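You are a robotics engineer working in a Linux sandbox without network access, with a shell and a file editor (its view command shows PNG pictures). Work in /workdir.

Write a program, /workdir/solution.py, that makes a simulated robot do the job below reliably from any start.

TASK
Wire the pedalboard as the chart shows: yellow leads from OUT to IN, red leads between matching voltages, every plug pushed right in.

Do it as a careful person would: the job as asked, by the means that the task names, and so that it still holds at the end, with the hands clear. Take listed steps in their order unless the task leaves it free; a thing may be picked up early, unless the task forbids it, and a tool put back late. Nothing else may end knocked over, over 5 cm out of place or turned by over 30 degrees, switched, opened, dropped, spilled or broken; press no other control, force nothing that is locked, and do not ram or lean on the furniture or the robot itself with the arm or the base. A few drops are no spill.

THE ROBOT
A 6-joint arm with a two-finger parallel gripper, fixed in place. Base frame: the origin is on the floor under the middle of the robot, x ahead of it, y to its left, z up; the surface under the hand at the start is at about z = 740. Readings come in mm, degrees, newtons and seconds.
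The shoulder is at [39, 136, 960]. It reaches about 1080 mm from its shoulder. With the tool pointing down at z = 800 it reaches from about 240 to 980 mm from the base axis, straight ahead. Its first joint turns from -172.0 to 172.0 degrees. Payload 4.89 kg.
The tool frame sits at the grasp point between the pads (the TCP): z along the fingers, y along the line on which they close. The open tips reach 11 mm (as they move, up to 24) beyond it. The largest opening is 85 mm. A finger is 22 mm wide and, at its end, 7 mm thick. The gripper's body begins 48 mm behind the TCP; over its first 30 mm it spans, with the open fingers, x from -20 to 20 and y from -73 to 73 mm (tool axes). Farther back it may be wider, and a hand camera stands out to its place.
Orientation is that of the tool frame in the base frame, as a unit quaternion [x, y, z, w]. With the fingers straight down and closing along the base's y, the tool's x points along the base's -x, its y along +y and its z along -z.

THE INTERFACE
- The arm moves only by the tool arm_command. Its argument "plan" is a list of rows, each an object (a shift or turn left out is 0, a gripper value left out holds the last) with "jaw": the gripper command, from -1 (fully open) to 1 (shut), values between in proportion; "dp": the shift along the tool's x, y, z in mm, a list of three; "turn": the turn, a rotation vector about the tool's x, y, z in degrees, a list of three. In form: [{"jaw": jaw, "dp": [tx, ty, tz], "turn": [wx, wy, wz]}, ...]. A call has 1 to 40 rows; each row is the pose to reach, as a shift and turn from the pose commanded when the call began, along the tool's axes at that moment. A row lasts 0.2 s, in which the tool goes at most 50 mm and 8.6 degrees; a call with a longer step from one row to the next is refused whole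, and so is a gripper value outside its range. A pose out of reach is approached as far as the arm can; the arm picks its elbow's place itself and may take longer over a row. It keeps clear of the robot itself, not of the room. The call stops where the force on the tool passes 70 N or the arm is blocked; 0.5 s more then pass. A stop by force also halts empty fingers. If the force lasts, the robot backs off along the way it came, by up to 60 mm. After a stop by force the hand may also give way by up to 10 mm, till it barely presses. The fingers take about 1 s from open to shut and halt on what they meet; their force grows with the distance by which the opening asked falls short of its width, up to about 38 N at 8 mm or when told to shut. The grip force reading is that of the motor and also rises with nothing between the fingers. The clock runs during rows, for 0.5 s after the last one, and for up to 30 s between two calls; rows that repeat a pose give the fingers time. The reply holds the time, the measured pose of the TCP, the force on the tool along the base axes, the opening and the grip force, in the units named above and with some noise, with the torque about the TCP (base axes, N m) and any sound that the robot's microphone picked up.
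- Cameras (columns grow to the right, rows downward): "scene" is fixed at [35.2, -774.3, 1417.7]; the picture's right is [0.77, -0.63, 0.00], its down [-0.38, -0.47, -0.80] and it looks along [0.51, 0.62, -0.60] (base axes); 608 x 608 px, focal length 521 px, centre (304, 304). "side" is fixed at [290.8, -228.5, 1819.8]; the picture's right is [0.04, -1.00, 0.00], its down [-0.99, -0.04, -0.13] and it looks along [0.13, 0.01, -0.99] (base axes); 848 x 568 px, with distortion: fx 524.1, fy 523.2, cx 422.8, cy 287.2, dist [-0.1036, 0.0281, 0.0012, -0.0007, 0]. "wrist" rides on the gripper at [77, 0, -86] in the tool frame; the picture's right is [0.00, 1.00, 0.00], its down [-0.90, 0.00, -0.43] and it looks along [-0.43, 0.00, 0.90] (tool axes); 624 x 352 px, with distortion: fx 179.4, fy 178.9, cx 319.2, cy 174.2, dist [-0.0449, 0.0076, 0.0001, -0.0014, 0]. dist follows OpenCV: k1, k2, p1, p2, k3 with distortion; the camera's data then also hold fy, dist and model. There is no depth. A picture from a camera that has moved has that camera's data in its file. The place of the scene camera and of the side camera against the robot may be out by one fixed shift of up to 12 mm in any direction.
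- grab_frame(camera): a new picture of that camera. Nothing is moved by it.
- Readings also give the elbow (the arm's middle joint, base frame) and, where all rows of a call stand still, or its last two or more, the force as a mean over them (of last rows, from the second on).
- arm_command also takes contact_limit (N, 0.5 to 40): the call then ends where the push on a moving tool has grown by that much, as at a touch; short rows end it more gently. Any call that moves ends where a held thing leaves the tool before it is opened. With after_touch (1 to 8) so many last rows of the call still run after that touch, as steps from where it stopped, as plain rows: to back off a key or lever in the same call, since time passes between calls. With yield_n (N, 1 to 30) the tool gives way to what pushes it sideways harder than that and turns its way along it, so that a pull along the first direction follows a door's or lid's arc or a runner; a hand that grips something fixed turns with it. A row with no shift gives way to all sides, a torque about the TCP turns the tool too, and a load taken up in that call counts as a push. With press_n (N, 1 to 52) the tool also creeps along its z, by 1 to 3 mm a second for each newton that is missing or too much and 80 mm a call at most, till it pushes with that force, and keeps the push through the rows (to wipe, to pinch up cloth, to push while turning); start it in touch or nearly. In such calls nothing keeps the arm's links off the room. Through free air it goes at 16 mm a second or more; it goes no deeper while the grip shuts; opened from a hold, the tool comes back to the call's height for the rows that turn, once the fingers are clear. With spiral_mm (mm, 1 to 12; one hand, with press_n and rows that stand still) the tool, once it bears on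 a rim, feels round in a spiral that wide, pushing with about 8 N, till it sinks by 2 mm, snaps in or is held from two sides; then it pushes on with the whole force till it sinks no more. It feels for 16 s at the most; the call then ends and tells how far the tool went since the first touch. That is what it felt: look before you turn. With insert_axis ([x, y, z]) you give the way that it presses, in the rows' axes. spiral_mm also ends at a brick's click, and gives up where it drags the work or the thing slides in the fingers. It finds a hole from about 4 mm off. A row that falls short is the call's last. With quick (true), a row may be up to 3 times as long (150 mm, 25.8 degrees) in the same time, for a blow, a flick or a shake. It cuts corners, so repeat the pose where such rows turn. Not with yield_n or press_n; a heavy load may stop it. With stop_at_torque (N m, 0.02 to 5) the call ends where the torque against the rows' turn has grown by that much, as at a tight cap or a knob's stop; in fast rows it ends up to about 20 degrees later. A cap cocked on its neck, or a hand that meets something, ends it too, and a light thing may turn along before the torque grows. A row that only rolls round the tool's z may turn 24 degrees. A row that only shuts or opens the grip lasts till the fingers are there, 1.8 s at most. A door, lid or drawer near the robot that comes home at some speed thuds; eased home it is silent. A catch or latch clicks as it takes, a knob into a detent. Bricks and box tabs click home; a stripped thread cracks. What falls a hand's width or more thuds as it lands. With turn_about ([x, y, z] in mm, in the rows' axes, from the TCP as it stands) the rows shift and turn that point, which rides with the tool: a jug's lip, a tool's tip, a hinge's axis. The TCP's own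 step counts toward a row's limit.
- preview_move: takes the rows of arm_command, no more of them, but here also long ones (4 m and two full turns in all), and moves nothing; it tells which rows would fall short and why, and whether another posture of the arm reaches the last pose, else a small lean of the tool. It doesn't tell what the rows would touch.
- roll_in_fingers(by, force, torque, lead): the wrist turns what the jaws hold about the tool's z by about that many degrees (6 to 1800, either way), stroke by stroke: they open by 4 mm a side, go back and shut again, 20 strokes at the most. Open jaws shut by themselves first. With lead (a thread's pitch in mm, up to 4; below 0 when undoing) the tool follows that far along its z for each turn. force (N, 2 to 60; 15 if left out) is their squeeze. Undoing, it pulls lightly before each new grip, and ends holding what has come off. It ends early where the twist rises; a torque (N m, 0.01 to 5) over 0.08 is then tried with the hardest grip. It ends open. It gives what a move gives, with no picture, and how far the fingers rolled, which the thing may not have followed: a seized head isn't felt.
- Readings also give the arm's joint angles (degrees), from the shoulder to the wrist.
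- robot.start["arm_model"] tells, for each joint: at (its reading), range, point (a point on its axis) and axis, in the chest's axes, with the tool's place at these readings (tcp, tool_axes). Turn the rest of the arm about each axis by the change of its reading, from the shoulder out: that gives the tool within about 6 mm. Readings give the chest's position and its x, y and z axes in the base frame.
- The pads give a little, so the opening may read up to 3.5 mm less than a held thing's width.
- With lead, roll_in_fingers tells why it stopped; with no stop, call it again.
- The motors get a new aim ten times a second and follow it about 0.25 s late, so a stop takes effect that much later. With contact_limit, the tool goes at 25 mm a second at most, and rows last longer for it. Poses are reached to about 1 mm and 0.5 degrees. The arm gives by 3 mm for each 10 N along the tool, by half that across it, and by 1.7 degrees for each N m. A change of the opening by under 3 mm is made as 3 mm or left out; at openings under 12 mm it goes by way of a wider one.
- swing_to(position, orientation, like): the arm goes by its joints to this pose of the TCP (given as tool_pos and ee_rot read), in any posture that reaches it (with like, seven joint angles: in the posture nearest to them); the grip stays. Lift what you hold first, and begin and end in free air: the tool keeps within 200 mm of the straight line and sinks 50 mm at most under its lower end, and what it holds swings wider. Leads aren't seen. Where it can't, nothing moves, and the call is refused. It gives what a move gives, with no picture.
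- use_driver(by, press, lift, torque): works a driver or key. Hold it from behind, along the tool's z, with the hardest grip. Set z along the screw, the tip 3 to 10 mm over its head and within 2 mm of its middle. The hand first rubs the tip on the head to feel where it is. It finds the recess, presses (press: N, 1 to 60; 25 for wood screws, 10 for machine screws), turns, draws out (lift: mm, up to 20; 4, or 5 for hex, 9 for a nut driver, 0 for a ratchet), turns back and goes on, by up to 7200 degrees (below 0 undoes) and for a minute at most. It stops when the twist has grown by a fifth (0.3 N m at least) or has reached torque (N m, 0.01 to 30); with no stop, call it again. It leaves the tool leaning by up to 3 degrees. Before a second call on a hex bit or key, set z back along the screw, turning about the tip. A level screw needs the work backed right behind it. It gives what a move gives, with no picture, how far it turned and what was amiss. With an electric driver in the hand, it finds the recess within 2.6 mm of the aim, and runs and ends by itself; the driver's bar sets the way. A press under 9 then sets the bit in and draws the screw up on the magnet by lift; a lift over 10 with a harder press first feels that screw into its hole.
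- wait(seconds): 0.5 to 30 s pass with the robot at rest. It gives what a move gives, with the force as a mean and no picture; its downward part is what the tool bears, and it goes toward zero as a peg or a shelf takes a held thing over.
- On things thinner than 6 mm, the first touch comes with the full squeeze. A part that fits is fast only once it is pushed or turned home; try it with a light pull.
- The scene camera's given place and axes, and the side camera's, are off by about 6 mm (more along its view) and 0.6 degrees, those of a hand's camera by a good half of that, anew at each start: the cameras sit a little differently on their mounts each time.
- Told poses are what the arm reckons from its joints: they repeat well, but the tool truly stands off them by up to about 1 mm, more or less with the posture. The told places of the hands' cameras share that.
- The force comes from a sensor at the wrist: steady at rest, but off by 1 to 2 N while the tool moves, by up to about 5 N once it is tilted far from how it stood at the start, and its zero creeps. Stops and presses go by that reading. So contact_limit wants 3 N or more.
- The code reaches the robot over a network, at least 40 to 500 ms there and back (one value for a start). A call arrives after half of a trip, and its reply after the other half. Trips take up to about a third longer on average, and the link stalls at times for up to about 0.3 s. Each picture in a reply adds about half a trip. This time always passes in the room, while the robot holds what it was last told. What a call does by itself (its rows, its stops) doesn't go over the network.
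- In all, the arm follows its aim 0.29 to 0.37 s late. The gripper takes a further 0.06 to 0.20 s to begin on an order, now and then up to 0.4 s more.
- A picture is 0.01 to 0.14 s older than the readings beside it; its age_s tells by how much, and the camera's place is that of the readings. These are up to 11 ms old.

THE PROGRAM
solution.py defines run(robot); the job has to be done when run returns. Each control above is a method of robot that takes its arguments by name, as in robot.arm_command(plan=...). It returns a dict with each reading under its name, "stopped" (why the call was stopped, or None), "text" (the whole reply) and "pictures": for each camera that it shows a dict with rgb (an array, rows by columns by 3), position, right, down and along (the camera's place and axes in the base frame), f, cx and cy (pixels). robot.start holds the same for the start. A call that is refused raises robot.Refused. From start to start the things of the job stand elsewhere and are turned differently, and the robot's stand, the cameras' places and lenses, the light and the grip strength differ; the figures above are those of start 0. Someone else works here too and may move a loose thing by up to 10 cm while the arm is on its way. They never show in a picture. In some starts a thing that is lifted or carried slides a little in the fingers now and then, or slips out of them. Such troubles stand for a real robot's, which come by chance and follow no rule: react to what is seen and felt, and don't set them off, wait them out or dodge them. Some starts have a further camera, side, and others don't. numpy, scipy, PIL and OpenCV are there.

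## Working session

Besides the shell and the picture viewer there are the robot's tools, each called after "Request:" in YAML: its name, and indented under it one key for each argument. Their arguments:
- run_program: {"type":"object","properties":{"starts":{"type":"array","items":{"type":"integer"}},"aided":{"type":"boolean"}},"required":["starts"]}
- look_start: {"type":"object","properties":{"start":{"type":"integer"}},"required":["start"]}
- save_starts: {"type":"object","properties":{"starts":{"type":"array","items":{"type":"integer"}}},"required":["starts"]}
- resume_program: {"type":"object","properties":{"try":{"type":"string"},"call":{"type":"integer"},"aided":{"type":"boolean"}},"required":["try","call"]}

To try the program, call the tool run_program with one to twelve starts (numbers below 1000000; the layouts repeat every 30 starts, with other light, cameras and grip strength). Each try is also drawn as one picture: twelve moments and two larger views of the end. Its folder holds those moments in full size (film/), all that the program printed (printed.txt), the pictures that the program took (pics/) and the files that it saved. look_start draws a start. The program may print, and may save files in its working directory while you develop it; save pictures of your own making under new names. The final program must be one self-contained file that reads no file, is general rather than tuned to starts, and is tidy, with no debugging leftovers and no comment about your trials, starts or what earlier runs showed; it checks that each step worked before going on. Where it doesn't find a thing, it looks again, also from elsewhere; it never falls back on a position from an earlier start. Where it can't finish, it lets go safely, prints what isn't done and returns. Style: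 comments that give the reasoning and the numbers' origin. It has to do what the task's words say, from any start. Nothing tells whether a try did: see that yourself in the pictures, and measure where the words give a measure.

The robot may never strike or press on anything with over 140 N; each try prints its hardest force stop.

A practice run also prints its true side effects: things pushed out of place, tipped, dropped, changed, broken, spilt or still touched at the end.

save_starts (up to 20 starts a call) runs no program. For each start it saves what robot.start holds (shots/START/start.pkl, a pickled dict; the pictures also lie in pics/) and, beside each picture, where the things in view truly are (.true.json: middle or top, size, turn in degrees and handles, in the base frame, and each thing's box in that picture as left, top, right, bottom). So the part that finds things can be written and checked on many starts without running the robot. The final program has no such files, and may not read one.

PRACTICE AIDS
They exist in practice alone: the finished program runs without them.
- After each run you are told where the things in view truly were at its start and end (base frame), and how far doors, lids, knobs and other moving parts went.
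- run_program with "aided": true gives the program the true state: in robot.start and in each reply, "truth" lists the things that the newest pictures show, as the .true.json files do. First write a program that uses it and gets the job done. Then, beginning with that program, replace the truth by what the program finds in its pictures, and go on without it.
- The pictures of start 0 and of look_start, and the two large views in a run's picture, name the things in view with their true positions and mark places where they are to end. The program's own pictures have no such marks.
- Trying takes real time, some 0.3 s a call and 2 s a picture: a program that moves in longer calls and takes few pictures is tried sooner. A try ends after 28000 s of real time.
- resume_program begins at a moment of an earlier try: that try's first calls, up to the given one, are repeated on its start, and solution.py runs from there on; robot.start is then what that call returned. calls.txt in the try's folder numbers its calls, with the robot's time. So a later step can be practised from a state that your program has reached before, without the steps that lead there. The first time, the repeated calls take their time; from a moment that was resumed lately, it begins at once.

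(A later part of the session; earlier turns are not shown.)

```bash
cd /workdir && cat src/50_job.py | head -420
```

```text
# ---------------------------------------------------------------------------------------------
# Looking for things.
# ---------------------------------------------------------------------------------------------
class Lookout:
    """Moves the arm about and finds the board and the plugs."""

    def __init__(self, robot):
        self.arm = Arm(robot)
        self.room = None
        self.held = None        # the plug between the fingers, in the tool frame
        self.started = set()    # sockets in which a plug was left standing, not yet right in
        self.loose = []         # the free plugs that were last seen on the table
        self.free_ends = {}     # socket of a lead that is half plugged in: where its other plug was left
        self.scans = []         # views of the table, the newest last

    def move(self, *poses, **options):
        whole = self.arm.move(*poses, **options)
        if self.held and self.arm.width < 2 * self.held.kind.radius - 4:
            self.held = None
            raise Setback('the plug slipped out of the fingers')
        if not whole:
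            raise Setback(f'a move ended early ({self.arm.reading["stopped"]})')

    def travel(self, goal, anchor=None, hang=0.0, skip=(), via=(), settle=1):
        self.arm.resync()
        load = self.held and Load(self.held, anchor, hang)
        corners = plan_route(self.room, self.arm.pose, goal, max(self.arm.opening, 12.0), load, skip, via)
        if not corners:
            raise Setback('no free route')
        # Each corner is given twice, for the arm to catch up; a hanging plug wants a gentle pace.
        self.move(*[corner for corner in corners[:-1] for _ in range(2)], goal,
                  step=30.0 if self.held else 45.0, settle=settle)

    def look_at(self, target, distance, wish, earlier=()):
        """The view that scores most by wish(sights), at least 25 degrees off the earlier views."""
        def score(sights):
            same = [sights @ unit(target - view.position) > np.cos(np.radians(25)) for view in earlier]
            return wish(sights) - 5.0 * np.sum(same, 0)

        pose = plan_view(self.room, target, distance, self.arm.opening, self.arm.pose, score)
        if pose is None:
            raise Setback('no viewpoint')
        self.travel(pose)
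        return self.arm.look()

    def look_down_at(self, target, distance, earlier=()):
        return self.look_at(target, distance, lambda sights: -3 * sights[:, 2], earlier)

    def look_across(self, plug, earlier):
        """A close view from the side that adds most to an earlier view of the plug."""
        before = unit(plug.middle - earlier.position)
        return self.look_at(plug.middle, 150.0, lambda sights: 1.5 * np.abs(np.cross(sights, plug.axis) @ before),
                            [earlier])

    def locate_board(self):
        """Finds the board and the chart, and calibrates the hand camera on the board's sockets."""
        arm = self.arm
        views = [arm.view(picture, camera) for camera, picture in arm.robot.start['pictures'].items()]
        lookouts = [(np.array([480.0, y, 1100.0]), hand_rotation(180.0, -20.0)) for y in (-100, 150, -350)]
        for lookout in lookouts:
            board, quality = find_board(views)
            if quality > 0.55:
                self.room = Room(board, find_chart(views, board)[0])
                close = []
                # From the front, the right, steeply and the left: u, v, distance, azimuth, pitch.
                for u, v, distance, azimuth, pitch in ((0, 20, 230, 180, 10), (70, 10, 190, 115, 25),
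                                                       (0, 10, 175, 180, -25), (-70, 10, 190, 245, 25)):
                    pose = viewpoint(board.to_base([u, v, 0]), distance, board.facing + azimuth, pitch)
                    with suppress(Setback):
                        self.travel(pose)
                        close.append(arm.look())
                board, correction, sightings, misfit = calibrate(close, board)
                log('CAL', board.origin.round(1), round(board.facing, 1), correction.round(1), sightings, round(misfit, 2))  # DEV
                if sightings >= 20 and misfit < 0.4:
                    self.room.board, arm.correction = board, correction
                    arm.gains = white_balance(close, board)
                    return
            arm.shift(max(1100.0 - arm.pose[0][2], 0.0) * UP)
            arm.move(lookout, settle=1)
            views = [arm.look(), arm.look('scene')]
        raise Setback('the pedalboard was not found')

    def relocate_board(self):
        """Follows a board that has been pushed, by the jacks at its two ends, which stay open."""
        room, ends = self.room, ('ECHO OUT', 'FUZZ IN')
        views = [self.look_down_at(room.board.socket(name), 260.0) for name in ends]
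        x, y, z = room.board.origin
        span = np.arange(-120.0, 121.0, 12.0)
        rough = find_pattern(views, board_pattern(), z, x + span, y + span, room.board.facing + span[::2] / 5)[0]
        names = [name for name in SOCKETS if name not in room.seated and name not in self.started]
        sightings = [(name, pixel, view) for view in views
                     for name, pixel in spot_sockets(view, rough, names, 8).items()]
        if not sightings or np.ptp([SOCKETS[name][0] for name, _, _ in sightings]) < 150:
            return

        def misfit(values):
            board = Frame([*values[:2], z], values[2])
            return np.concatenate([view.project(board.socket(name)) - pixel for name, pixel, view in sightings])

        x, y, facing = least_squares(misfit, [*rough.origin[:2], rough.facing], loss='soft_l1', f_scale=0.5).x
        board = Frame([x, y, z], facing)
        log('BOARD AT', (board.origin - room.board.origin).round(1), round(facing - room.board.facing, 2), len(sightings), (rough.origin - board.origin).round(1))  # DEV
        if max(np.linalg.norm(board.socket(name) - room.board.socket(name)) for name in ends) > 1.5:
            room.board = board

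    def scan_table(self, kind, u, v):
        """Looks down at this part of the table: {each plug that lies there: its views}."""
        board, height = self.room.board, kind.radius - BOARD_HEIGHT
        view = self.look_down_at(board.to_base([u, v, height]), 240.0)
        self.scans = [*self.scans[-7:], view]
        points = board.to_base(box_points((u - 190, v - 190, height), (u + 190, v + 190, height), 2.5))
        points = points[self.room.distance(points) > 3]
        plugs = [plug for plug in find_plugs([view], kind, points, True) if self.in_plain_sight(view, plug)]
        log('SCAN', kind.colour, round(u), round(v), [show(self.room, p) for p in plugs])  # DEV
        return {plug: [view] for plug in plugs}

    def in_plain_sight(self, view, plug):
        """False for what is seen on the board or the chart, and only seems to lie on the table."""
        line = plug.middle + np.linspace(0.03, 0.9, 40)[:, None] * (view.position - plug.middle)
        return self.room.distance(line).min() > 0

    def scan_board(self, kind, u, v):
        """The same for a part of the board, where a plug may lie or lean any way, so it takes two views."""
        room, views = self.room, []
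        for _ in range(2):
            views.append(self.look_down_at(room.board.to_base([u, v, 10]), 190.0, views))
        points = room.board.to_base(box_points((u - 120, v - 120, -58), (u + 120, v + 120, 60), 3.5))
        points = points[blob_response(views, kind, points) > 0.2]
        plugs = [plug for plug in find_plugs(views, kind, points[room.distance(points) > 3], False, 4)
                 if room.distance(plug.middle[None])[0] > 2]
        log('BOARD', kind.colour, round(u), round(v), [show(room, p) for p in plugs])  # DEV
        return {plug: views for plug in plugs}

    def scan(self, kind, u, v):
        return (self.scan_board if abs(u) < 215 and abs(v) < 110 else self.scan_table)(kind, u, v)

    def find_lead(self, kind, name, count):
        """Of count leads that are not plugged in anywhere, the plug that is easiest to take to
        this socket, and its views."""
        side = 1 if kind is YELLOW else -1
        places = [(side * 340, -40), (side * 340, 130), (side * 520, 30), (side * 130, 0), (-side * 130, 0), (0, 0),
                  (side * 110, -170), (-side * 110, -170), (side * 150, 200), (-side * 150, 200),
                  (-side * 340, -40), (-side * 340, 130)]
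        known = [plug.middle for plug in self.loose if plug.kind is kind]
        if known:
            places.insert(0, tuple(self.room.board.to_local(np.mean(known, 0))[:2]))
        found = {}
        for index, place in enumerate(places):
            with suppress(Setback):
                found.update({plug: views for plug, views in self.scan(kind, *place).items() if plug.quality > 0.65
                              and all(apart(plug, other) for other in [*found, *self.free_ends.values()])})
            if len(found) >= 2 * count or (found and index):
                self.loose, choices = list(found), {}
                for plug, views in found.items():
                    grasp = plan_grasp(self.room, plug, name, self.others(plug), views)
                    # The rearmost red ones go first, which clears the table where free ends are laid.
                    rear = 0.03 * self.room.board.to_local(plug.middle)[1] * (kind is RED)
                    if grasp:
                        choices[plug] = grasp.score + 25 * min(plug.quality, 1.0) + rear + 50 * grasp.direct
                if choices:
                    plug = max(choices, key=choices.get)
                    return plug, found[plug]
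        raise Setback(f'no free {kind.colour} lead was found')

    def find_free_end(self, first, second):
        """The other plug of the lead that is in the first socket, and its views."""
        room, kind = self.room, self.room.seated[first]
        guess = self.free_ends.get(first) or room.plug_in(second, kind).moved(20 * UP)
        anchor = room.plug_in(first, kind).tail
        u, v = SOCKETS[first]
        around = [(u, 0), (u - 90, 30), (u + 90, 30), (np.copysign(300, u), 0), (u, 190), (u, -170)]
        for place in [room.board.to_local(guess.middle)[:2], *around]:
            found = {}
            with suppress(Setback):
                found = self.scan(kind, *place)

            def doubt(plug):
                # Leads that haven't been used lie where they lay, their two plugs side by side.
                old = any(not apart(plug, other) and plug.axis @ other.axis > 0.9 for other in self.loose)
                paired = any(abs(np.linalg.norm(plug.middle - other.middle) - 42) < 6 and plug.axis @ other.axis > 0.97
                             for other in found)
                return (min(np.linalg.norm(plug.middle - guess.middle), 100) + 20 * (1 - plug.axis @ guess.axis)
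                        + 150 * old + 70 * paired + 150 * max(0.8 - plug.quality, 0))

            near = [plug for plug in found if np.linalg.norm(plug.tail - anchor) < kind.cord and doubt(plug) < 150]
            if near:
                plug = self.free_ends[first] = min(near, key=doubt)
                self.loose = [other for other in found if other is not plug] or self.loose
                return plug, found[plug]
        raise Setback(f'the free end of the lead in {first} was not found')

    def others(self, plug):
        return [other for other in self.loose if apart(plug, other)]

    def refit(self, views, plug, reach):
        """The plug as all these views show it; taken to lie flat where it nearly does."""
        found = find_plugs(views, plug.kind, plug.middle + box_points([-reach] * 3, [reach] * 3, 2.0), False, 1)
        fitted = max([fit_free(views, plug), *found], key=lambda p: p.quality)
        if fitted.quality < 0.55 or np.linalg.norm(fitted.middle - plug.middle) > 2 * reach:
            log('LOST', show(self.room, plug), show(self.room, fitted))  # DEV
            raise Setback('the plug is not where it was')
        flat = self.room.table + plug.kind.radius
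        log('FIT', len(views), show(self.room, fitted))  # DEV
        if fitted.middle[2] < flat + 1.5 and abs(fitted.axis[2]) < 0.06:
            level = Plug(plug.kind, np.append(fitted.middle[:2], flat), unit(fitted.axis * (1, 1, 0)))
            fitted = fit_lying(views, level)
        return fitted


# ---------------------------------------------------------------------------------------------
# Handling plugs.
# ---------------------------------------------------------------------------------------------
HOVER = 4.0             # a pin's height over its socket before it goes in
STIFFNESS = 2.9         # N for each mm that the arm is asked past a contact
GRIP_PUSH = 18.0        # N; from about 21 N on a barrel slides through the pads
MOST_PUSH = 55.0        # N; a push fit takes 45 N at most
TUG = 7.0               # N; a cord that pulls this hard has caught, and from 15 N on it drags the board
PROUD = 3.0             # plugs that have snapped home look up to 2.2 mm higher than flush


class Handler(Lookout):
    """Takes plugs, puts them down and plugs them in."""

    def ease_to(self, pose):
        """The last few mm to a pose close to something hard. At speed a touch would be a blow."""
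        if not self.arm.move(pose, step=5.0, settle=1, contact_limit=8.0):
            if np.linalg.norm(self.arm.measured[0] - pose[0]) > 3.0:
                raise Setback('something is in the way')

    def pick(self, plug, views, name, wish=None, skip=()):
        """Takes a plug that these views show, after measuring it from close by.

        Returns where it was, and whether it is held in a way that it can be put into this socket.
        """
        arm, room = self.arm, self.room
        arm.opening = work_opening(plug.kind)
        if len(views) < 2 and plug.middle[2] < room.table + 20:
            views = [*views, self.look_across(plug, views[0])]
            plug = self.refit(views, plug, 8.0)
        grasp = plan_grasp(room, plug, name, self.others(plug), views, wish, skip)
        if grasp:
            self.travel(shifted(grasp.pose, grasp.approach), skip=skip)
            views = [*views, arm.look()]
            plug = self.refit(views, plug, 5.0)
            grasp = plan_grasp(room, plug, name, self.others(plug), views, azimuth_of(grasp.pose[1][:, 0]), skip)
        if not grasp:
            raise Setback('no room to take the plug')
        self.shut_on(plug, grasp, skip)
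        self.loose = self.others(plug)
        return plug, grasp.direct

    def shut_on(self, plug, grasp, skip):
        arm, kind = self.arm, plug.kind
        log('GRASP', round(grasp.score, 1), hand_angles(*grasp.pose).round(), np.degrees(np.arccos(plug.axis @ grasp.pose[1][:, 2])).round(), grasp.direct, true_miss(self, plug))  # DEV
        if np.linalg.norm(grasp.pose[0] + grasp.approach - arm.pose[0]) > 10:
            self.travel(shifted(grasp.pose, grasp.approach), skip=skip)
        arm.resync()
        self.move(shifted(grasp.pose, grasp.approach / 3), step=20.0)
        self.ease_to(grasp.pose)
        held, arm.tare = plug.to_tool(arm.measured), arm.force
        arm.grip(0.0)
        if abs(arm.width - 2 * kind.radius) > 1.5:
            raise Setback(f'the fingers shut to {arm.width:.0f} mm')
        # The pads have centred the plug and turned it into their plane.
        self.held = Plug(kind, held.middle * (1, 0, 1), unit(held.axis * (1, 0, 1)))

    def let_go(self):
        """Opens the fingers a little, and rises clear of what they held."""
        self.held = None
        self.arm.grip(work_opening(YELLOW))
        self.arm.move(shifted(self.arm.pose, 20 * UP), step=20.0)
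        self.arm.move(shifted(self.arm.pose, 10 * UP - 25 * self.arm.pose[1][:, 2]))

    def carry_lead(self, goal, settle):
        """Lifts a whole lead by the plug that is held until it hangs free, then takes it to the goal."""
        room, hang = self.room, self.held.kind.hang
        here = self.arm.pose[0]
        beneath = room.board.origin[2] if room.board_distance(np.append(here[:2], 790.0)) < 20 else room.table
        via = [np.append(here[:2], max(here[2], beneath + hang + 45))]
        sides = np.sign(room.board.to_local([here, goal[0]])[:, 0])
        if self.held.kind is RED and sides[0] != sides[1]:
            # To the far side it goes in front of the sockets, where nothing stands high.
            via += [room.board.to_base([230 * side, -60, hang + 50]) for side in sides]
        self.travel(goal, hang=hang, via=via, settle=settle)

    def put_down(self, name):
        """Lays the lead that is held where it is easy to take to this socket."""
        way = plan_put_down(self.room, self.held, name, self.arm.pose[0], self.loose, self.scans)
        if way is None:
            raise Setback('no room to put the lead down')
        self.carry_lead(way[0], 3)
        self.move(way[1], step=15.0)
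        self.ease_to(way[2])
        self.loose.append(self.held.to_base(self.arm.measured))
        log('PUT', show(self.room, self.loose[-1]))  # DEV
        self.let_go()

    def check_hold(self):
        """Follows a plug that has slid along in the fingers. Returns the view."""
        view = self.arm.look()
        offset = axial_offset(view, self.held.to_base(self.arm.measured))
        log('HOLD', offset, in_hand(self))  # DEV
        if offset is None:
            raise Setback('the plug sits askew in the fingers')
        self.held = self.held.moved(offset * self.held.axis)
        return view

    def lean_at(self, name, wish, spread=75):
        lean = plan_lean(self.room, self.held, name, wish, spread)
        if lean is None:
            raise Setback(f'no room for the hand at {name}')
        return lean.azimuth

    def over(self, name, lean, height):
        """The pose with the held plug's pin this high over a socket."""
        return upright_pose(self.held, self.room.board.socket(name) + (self.held.kind.pin + height) * UP, lean)

    def pin_offset(self, name):
        """From a socket's mouth to the tip of the held plug, by the arm's readings."""
        return self.held.to_base(self.arm.measured).tip - self.room.board.socket(name)

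    def standing_in(self, view, name, kind):
        """The plug that stands upright in this socket, right in or not, if the view shows one."""
        plug = self.room.plug_in(name, kind)
        offset = axial_offset(view, plug, kind.pin + 4)
        if offset is None:
            log('STANDING none')  # DEV
            return None
        plug = plug.moved(offset * plug.axis)
        across = unit(np.cross(UP, view.position - plug.middle))[None]
        fitted = fit_plug([view], plug, across, across)
        log('STANDING', name, offset, ((fitted.tip - plug.tip) @ across[0]).round(1), round(fitted.quality, 2), true_miss(self, plug))  # DEV
        if offset > 0.12 * kind.pin - kind.pin and np.linalg.norm(fitted.tip - plug.tip) < 3:
            return plug
        return None

    def find_hole(self, name, lean):
        """Starts the pin in its socket. On the rim it doesn't sink under a second, harder push."""
        arm = self.arm
        arm.resync()
        arm.tare, arm.snapped = arm.force, False
        self.move(self.over(name, lean, HOVER), self.over(name, lean, -3.0), step=8.0, settle=1)
        first = self.pin_offset(name)[2]
        self.move(self.over(name, lean, -7.0), step=8.0, settle=1)
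        rim = self.pin_offset(name)[2]
        log('PROBE', round(first, 1), round(rim, 1), arm.load.round(1))  # DEV
        if first - rim > 0.6:
            return
        self.move(self.over(name, lean, rim + 1.0))
        arm.shift(np.zeros(3), settle=4, press_n=10, spiral_mm=7, insert_axis=(-UP @ arm.pose[1]).tolist())
        offset = self.pin_offset(name)
        log('SPIRAL', offset.round(1))  # DEV
        if offset[2] > rim - 3.0 and np.linalg.norm(offset[:2]) > 3.0:
            self.move(shifted(arm.pose, 4 * HOVER * UP))
            arm.resync()
            raise Setback(f'the pin did not find {name}')

    def push_down(self, most, longest):
        """Pushes in steps of at most longest, until the plug snaps home or bears the most force."""
        arm, start = self.arm, self.arm.measured[0][2]
        for _ in range(30):
            missing = (GRIP_PUSH if arm.snapped else most) - arm.load[2]
            if missing < 3 or start - arm.measured[0][2] > YELLOW.pin:
                break
            # A side load jams the pin, so the hand gives way to it: the arm takes 7 N for a mm.
            step = arm.load * (1, 1, 0) / 7 - min(missing / STIFFNESS + 1, longest) * UP
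            self.move(shifted(arm.pose, step), settle=2)
            log('PUSH', round(start - arm.measured[0][2], 1), arm.load.round(1), arm.snapped)  # DEV
        self.move(shifted(arm.pose, max(arm.load[2], 0.0) / STIFFNESS * UP), settle=1)

    def push_in(self, name):
        """Pushes in the held plug, whose pin is started in this socket, and lets go."""
        arm, kind = self.arm, self.held.kind
        self.push_down(GRIP_PUSH, 8.0)
        if not arm.snapped:
            self.check_hold()
            if self.pin_offset(name)[2] > -2.0:
                self.move(shifted(arm.pose, 4 * HOVER * UP))
                raise Setback(f'the plug does not enter {name}')
        self.held = None
        self.started.add(name)
        arm.grip(2 * kind.radius + 8)
        arm.resync()
        self.confirm(name, kind)

    def plug_in(self, name, lean):
        """From over a socket: puts the held plug right in and lets go."""
        self.find_hole(name, lean)
        self.push_in(name)

    def push_standing(self, name, kind):
        """Pushes in a plug that was left standing in this socket, if it is still there."""
        arm, room, skip = self.arm, self.room, (name,)
        arm.opening = work_opening(kind)
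        plug = room.plug_in(name, kind).moved(0.75 * kind.pin * UP)
        grasp = plan_grasp(room, plug, name, [], [], room.board.facing + 180.0, skip)
        if not grasp:
            raise Setback(f'no room to take the plug in {name}')
        self.travel(shifted(grasp.pose, grasp.approach), skip=skip)
        standing = self.standing_in(arm.look(), name, kind)
        if not standing:
            self.started.remove(name)
            return
        self.shut_on(standing, grasp._replace(pose=shifted(grasp.pose, standing.middle - plug.middle)), skip)
        arm.snapped = False
        self.push_in(name)

    def confirm(self, name, kind):
        """With the open fingers round a plug that was pushed in: sees that it is right in."""
        arm, home, rot = self.arm, self.room.plug_in(name, kind), self.arm.pose[1]
        # With the pads beside the boot, the camera sees all of the barrel.
        beside_boot = (home.tail - 2 * UP - rot @ (PAD, 0, TIP), rot)
        for attempt in range(4):
            self.move(beside_boot, step=20.0, turn=5.0, settle=1)
            plug = self.standing_in(arm.look(), name, kind)
            if plug:
                right_in = (plug.middle - home.middle)[2] < PROUD and (arm.snapped or attempt > 0)
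            else:       # a cord may hide it
                right_in = arm.snapped
            if right_in or not plug or attempt == 3:
```

```bash
cd /workdir && cat src/50_job.py | tail -n +420
```

```text
            if right_in or not plug or attempt == 3:
                break
            self.press_home(plug)
        self.move(shifted(arm.pose, 10 * UP - 45 * rot[:, 2]))
        if not right_in:
            raise Setback(f'the plug is not home in {name}')
        self.started.remove(name)
        self.room.seated[name] = kind

    def press_home(self, plug):
        """Shut on the boot, the fingers bear on the barrel's shoulder, and can push with any force.

        They lean just enough for the cord to pass the palm, with their lower corners on the axis.
        """
        arm, opening = self.arm, self.arm.opening
        rot = hand_rotation(hand_angles(*arm.pose)[0], -20.0)
        shoulder = plug.tail - plug.kind.boot * UP
        self.move((shoulder + 3 * UP - rot @ (PAD - 1, 0, TIP), rot), step=10.0, turn=5.0, settle=2)
        arm.tare, arm.snapped = arm.force, False
        arm.grip(0.0)
        log('PRESS', arm.width)  # DEV
        if 4.5 < arm.width < 10:        # on the boot, not on the cord or the barrel
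            self.push_down(MOST_PUSH, 4.0)
        arm.grip(opening)


# ---------------------------------------------------------------------------------------------
# The job.
# ---------------------------------------------------------------------------------------------
ROUNDS, TRIES = 2, 4
LOOSE = PROUD + 1.5     # from farther off, a plug's height is measured less well


class Job(Handler):
    def take_lead(self, kind, name, count):
        """Takes a plug of a free lead, after laying the lead nearer if it is out of easy reach."""
        for _ in range(3):
            if self.pick(*self.find_lead(kind, name, count), name)[1]:
                return
            self.put_down(name)
        raise Setback(f'no {kind.colour} plug can be taken the right way round')

    def lead_along(self, way, first, name, lean):
        """Takes a lead's second plug along a way to its socket and plugs it in, or else takes it back."""
        try:
            for pose in way[1:]:        # leg by leg, as the force reading drifts with the hand's tilt
                self.move(pose, step=20.0, contact_limit=TUG)
            self.move(way[-1], settle=2)
            self.check_hold()
            self.plug_in(name, lean)
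        except Setback:
            if self.held:
                positions, rots = interpolate([shifted(way[0], 3 * UP)] * 2 + way[1:], 20.0)
                here = np.argmin(np.linalg.norm(positions - self.arm.pose[0], axis=1)
                                 + 50 * np.linalg.norm(rots - self.arm.pose[1], axis=(1, 2)))
                self.move(*list(zip(positions, rots))[here::-1], settle=1)
                self.free_ends[first] = self.held.to_base(self.arm.measured)
                self.let_go()
            raise

    # ----------------------------------------------------------------------------- patch leads
    def find_partner(self, view):
        """The other plug of the patch lead that is held upright. It hangs beside it, pin down."""
        held, rot = self.held.to_base(self.arm.measured), self.arm.measured[1]
        places = grid(np.arange(-80, 81, 2.5), np.arange(-70, 16, 2.5))
        places = places[np.abs(places[:, 0]) > 17]
        points = held.middle - 8 * unit(rot[:, 0] * (1, 1, 0)) + places[:, :1] * rot[:, 1] + places[:, 1:] * UP
        points = points[np.argsort(-blob_response([view], YELLOW, points))[:150]]
        tilts = np.radians(np.arange(-40, 41, 8))[:, None]
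        middles, tried = np.broadcast_arrays(points[:, None], np.sin(tilts) * rot[:, 1] - np.cos(tilts) * UP)
        scores = plug_quality([view], YELLOW, middles, tried)
        best = np.unravel_index(np.argmax(scores), scores.shape)
        partner = fit_plug([view], Plug(YELLOW, middles[best], tried[best]), np.eye(3), rot[:, 1][None], 0.1)
        if partner.quality < 0.55:
            log('NO PARTNER', show(self.room, partner))  # DEV
            return None
        partner = fit_hanging(view, partner)
        log('PARTNER', ((partner.tip - held.tip) @ self.room.board.rot).round(), show(self.room, partner), true_miss(self, partner))  # DEV
        return partner

    def see_partner(self):
        partner = self.find_partner(self.check_hold())
        if partner is None:
            raise Setback("the lead's other plug is not in sight")
        return partner

    def start_patch(self, pair):
        """Lets the hanging plug of a patch lead drop into its socket, then plugs in the one held.

        Set down anywhere else, the stiff cord would push it over, often in between two pedals.
        """
        arm, room, board = self.arm, self.room, self.room.board
        middle = (board.socket(pair[0]) + board.socket(pair[1])) / 2
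        front = board.facing + 180.0
        self.carry_lead(upright_pose(self.held, middle + 115 * UP, self.lean_at(pair[0], front)), 4)
        partner = self.see_partner().to_tool(arm.measured)
        side = np.sign(arm.measured[1] @ partner.middle @ board.u)
        name, other = pair if side > 0 else pair[::-1]
        lean = self.lean_at(name, front - 10 * side)
        socket, aim = board.socket(other), board.socket(other) + 15 * UP
        for _ in range(8):
            rot = self.over(name, lean, 0.0)[1]
            above = (aim - rot @ partner.tip, rot)
            # Its swing takes two seconds, ten rows, to die away.
            self.move(shifted(above, 15 * UP), above, step=15.0, settle=10)
            for _ in range(4):
                partner = self.see_partner()
                error, partner = aim - partner.tip, partner.to_tool(arm.measured)
                if np.linalg.norm(error[:2]) < 1.3:
                    break
                self.move(shifted(arm.pose, error), step=12.0, settle=10)
            self.move(shifted(arm.pose, (error[2] - 35) * UP), step=10.0, settle=3)
            view = arm.look()
            landed = self.find_partner(view)
            hover = self.over(name, lean, HOVER)
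            self.move((np.append(hover[0][:2], arm.pose[0][2]), hover[1]), hover, step=8.0, settle=10)
            if self.standing_in(self.check_hold(), other, YELLOW):
                self.started.add(other)
                self.plug_in(name, lean)
                return
            if landed:      # its tip was on the pedal, which tells its distance better than its size
                sight = landed.tip - view.position
                miss = view.position + sight * (socket[2] - view.position[2]) / sight[2] - socket
                log('MISS', (miss @ board.rot).round(1))  # DEV
                aim = aim - miss * min(0.8, 4.0 / np.linalg.norm(miss))
            self.move(shifted(arm.pose, 75 * UP), step=15.0)
        raise Setback(f'the hanging plug did not drop into {other}')

    def finish_patch(self, first, name):
        """For a second plug that has not stayed in its jack."""
        arm, room, board = self.arm, self.room, self.room.board
        front = board.facing + 180.0
        plug, direct = self.pick(*self.find_free_end(first, name), name, front, (name,))
        lean = self.lean_at(name, front)
        lifted = shifted(arm.pose, max(board.origin[2] + 2 * HOVER - plug.tip[2], 5.0) * UP)
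        corners = plan_route(room, lifted, self.over(name, lean, HOVER), 14.0,
                             Load(self.held, room.plug_in(first, YELLOW).tail), (name,))
        if not direct or not corners:
            raise Setback('no way from the free end to its socket')
        self.lead_along([arm.pose, lifted, *corners], first, name, lean)

    # ----------------------------------------------------------------------------- power leads
    def start_feed(self, name, second):
        """Plugs in the held end of a power lead, and on the way lays the other on the table.

        Left to hang, that end would drop between the pedals and the pack, out of the fingers' reach.
        """
        laid = plan_laying(self.room, name, second, self.loose, self.scans[-2:], self.held)
        if laid is None:
            raise Setback('no room to lay a free end')
        log('LAY', show(self.room, laid))  # DEV
        lean = self.lean_at(name, azimuth_of(-laid.axis), 60)
        way = plan_drag(self.room, self.held, laid, self.over(name, lean, HOVER))
        if way is None:
            raise Setback('no way to lay the free end')
        self.carry_lead(way[0], 4)
        self.move(*way[1:], step=20.0, settle=2)
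        self.check_hold()
        self.free_ends[name] = laid
        self.plug_in(name, lean)

    def finish_feed(self, first, name):
        arm, room, board = self.arm, self.room, self.room.board
        anchor = room.plug_in(first, RED).tail
        plug, direct = self.pick(*self.find_free_end(first, name), name)
        lifted = shifted(arm.pose, 60 * UP + 15 * unit((anchor - plug.tail) * (1, 1, 0)))
        lean = direct and plan_lean(room, self.held, name, azimuth_of(board.socket(name) - anchor), 75)
        corners = lean and plan_carry(room, lifted, self.over(name, lean.azimuth, HOVER), Load(self.held, anchor))
        if corners:
            self.lead_along([arm.pose, lifted, *corners], first, name, lean.azimuth)
            return
        laid = self.free_ends[first] = plan_laying(room, first, name, self.loose, self.scans[-2:]) or plug
        down = lying_pose(self.held, laid.middle + 2 * UP, azimuth_of(laid.axis))
        self.move(lifted, step=20.0, contact_limit=TUG)
        self.travel(shifted(down, 30 * UP), anchor)
        self.move(shifted(down, 12 * UP), step=15.0)
        self.ease_to(down)
        raise Setback('the free end had to be laid again')

    # ----------------------------------------------------------------------------- the whole
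    def missing(self, pairs=PATCHES + FEEDS):
        return [pair for pair in pairs if not all(name in self.room.seated for name in pair)]

    def wire(self, kind, pair):
        """Does what is left to do for one pair of sockets."""
        seated = self.room.seated
        self.arm.opening = work_opening(kind)
        if not any(name in seated or name in self.started for name in pair):
            self.free_ends.pop(pair[0], None)
            self.take_lead(kind, pair[0], len(self.missing(PATCHES if kind is YELLOW else FEEDS)))
            if kind is YELLOW:
                self.start_patch(pair)
            else:
                self.start_feed(*pair)
        for name in pair:
            if name in self.started:
                self.push_standing(name, kind)
        first, second = sorted(pair, key=lambda name: name not in seated)
        if first not in seated:
            raise Setback('the lead has come out again')
        if second not in seated:
            (self.finish_patch if kind is YELLOW else self.finish_feed)(first, second)
        self.free_ends.pop(first, None)

    def recover(self, pair):
        """After a setback: empties the hand, lifts it clear and sees whether the board has moved."""
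        if self.held and not any(name in self.room.seated for name in pair):
            self.started -= set(pair)
            with suppress(Setback):
                self.put_down(pair[0])
        with suppress(Setback):
            if self.arm.opening < work_opening(RED):
                self.let_go()
            self.relocate_board()

    def heights(self, view):
        """How far above their home the plugs stand that this view shows well: {socket: mm}."""
        found = {}
        for name, kind in self.room.seated.items():
            home = self.room.plug_in(name, kind)
            sight = home.middle - view.position
            plug = np.linalg.norm(sight) < 250 and unit(sight)[2] > -0.88 and self.standing_in(view, name, kind)
            if plug:
                found[name] = (plug.middle - home.middle)[2]
        return found

    def inspect(self):
        """Looks at all plugs again, as a pull on a cord may have loosened one since it went in."""
        room, lowest = self.room, {}
        for name in list(room.seated):
            # From the free side of its row, and slanted enough to show its height.
            toward, views = unit(room.board.v * (-1 if name in OUTLETS else 1) - 1.2 * UP), []
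            for _ in range(2):
                if lowest.get(name, np.inf) > LOOSE:
                    with suppress(Setback):
                        views.append(self.look_at(room.board.socket(name) + 25 * UP, 210.0,
                                                  lambda sights: 4 * sights @ toward, views))
                        for other, height in self.heights(views[-1]).items():
                            lowest[other] = min(height, lowest.get(other, np.inf))
            log('INSPECT', name, lowest.get(name), len(views))  # DEV
            if lowest.get(name, 0.0) > LOOSE:
                self.started.add(name)
                del room.seated[name]
            elif name not in lowest and any(spot_sockets(view, room.board, [name], 2) for view in views):
                del room.seated[name]

    def wire_all(self):
        for _ in range(ROUNDS):
            for pair in self.missing():
                for _ in range(TRIES):
                    try:
                        self.wire(YELLOW if pair in PATCHES else RED, pair)
                        break
                    except Setback as setback:
                        log('SETBACK', pair, setback)  # DEV
                        print(pair[0], setback)  # DEV
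                        self.arm.look()  # DEV
                        self.recover(pair)
            self.inspect()
            if not self.missing():
                return

    def withdraw(self):
        """Takes the empty hand up and away from the work."""
        try:
            self.travel((self.room.board.to_base([0, -120, 260]), hand_rotation(180.0, 0.0)))
        except Setback:
            self.arm.shift(max(self.room.board.origin[2] + 200 - self.arm.pose[0][2], 0.0) * UP)


def run(robot):
    job = Job(robot)
    try:
        job.locate_board()
    except Setback as setback:
        print(f'Nothing is wired: {setback}.')
        return
    job.wire_all()
    job.withdraw()
    job.arm.look()  # DEV
    for first, second in job.missing():
        print(f'Not done: the lead between {first} and {second}.')
    if not job.missing():
        print('All seven leads are plugged in.')
```

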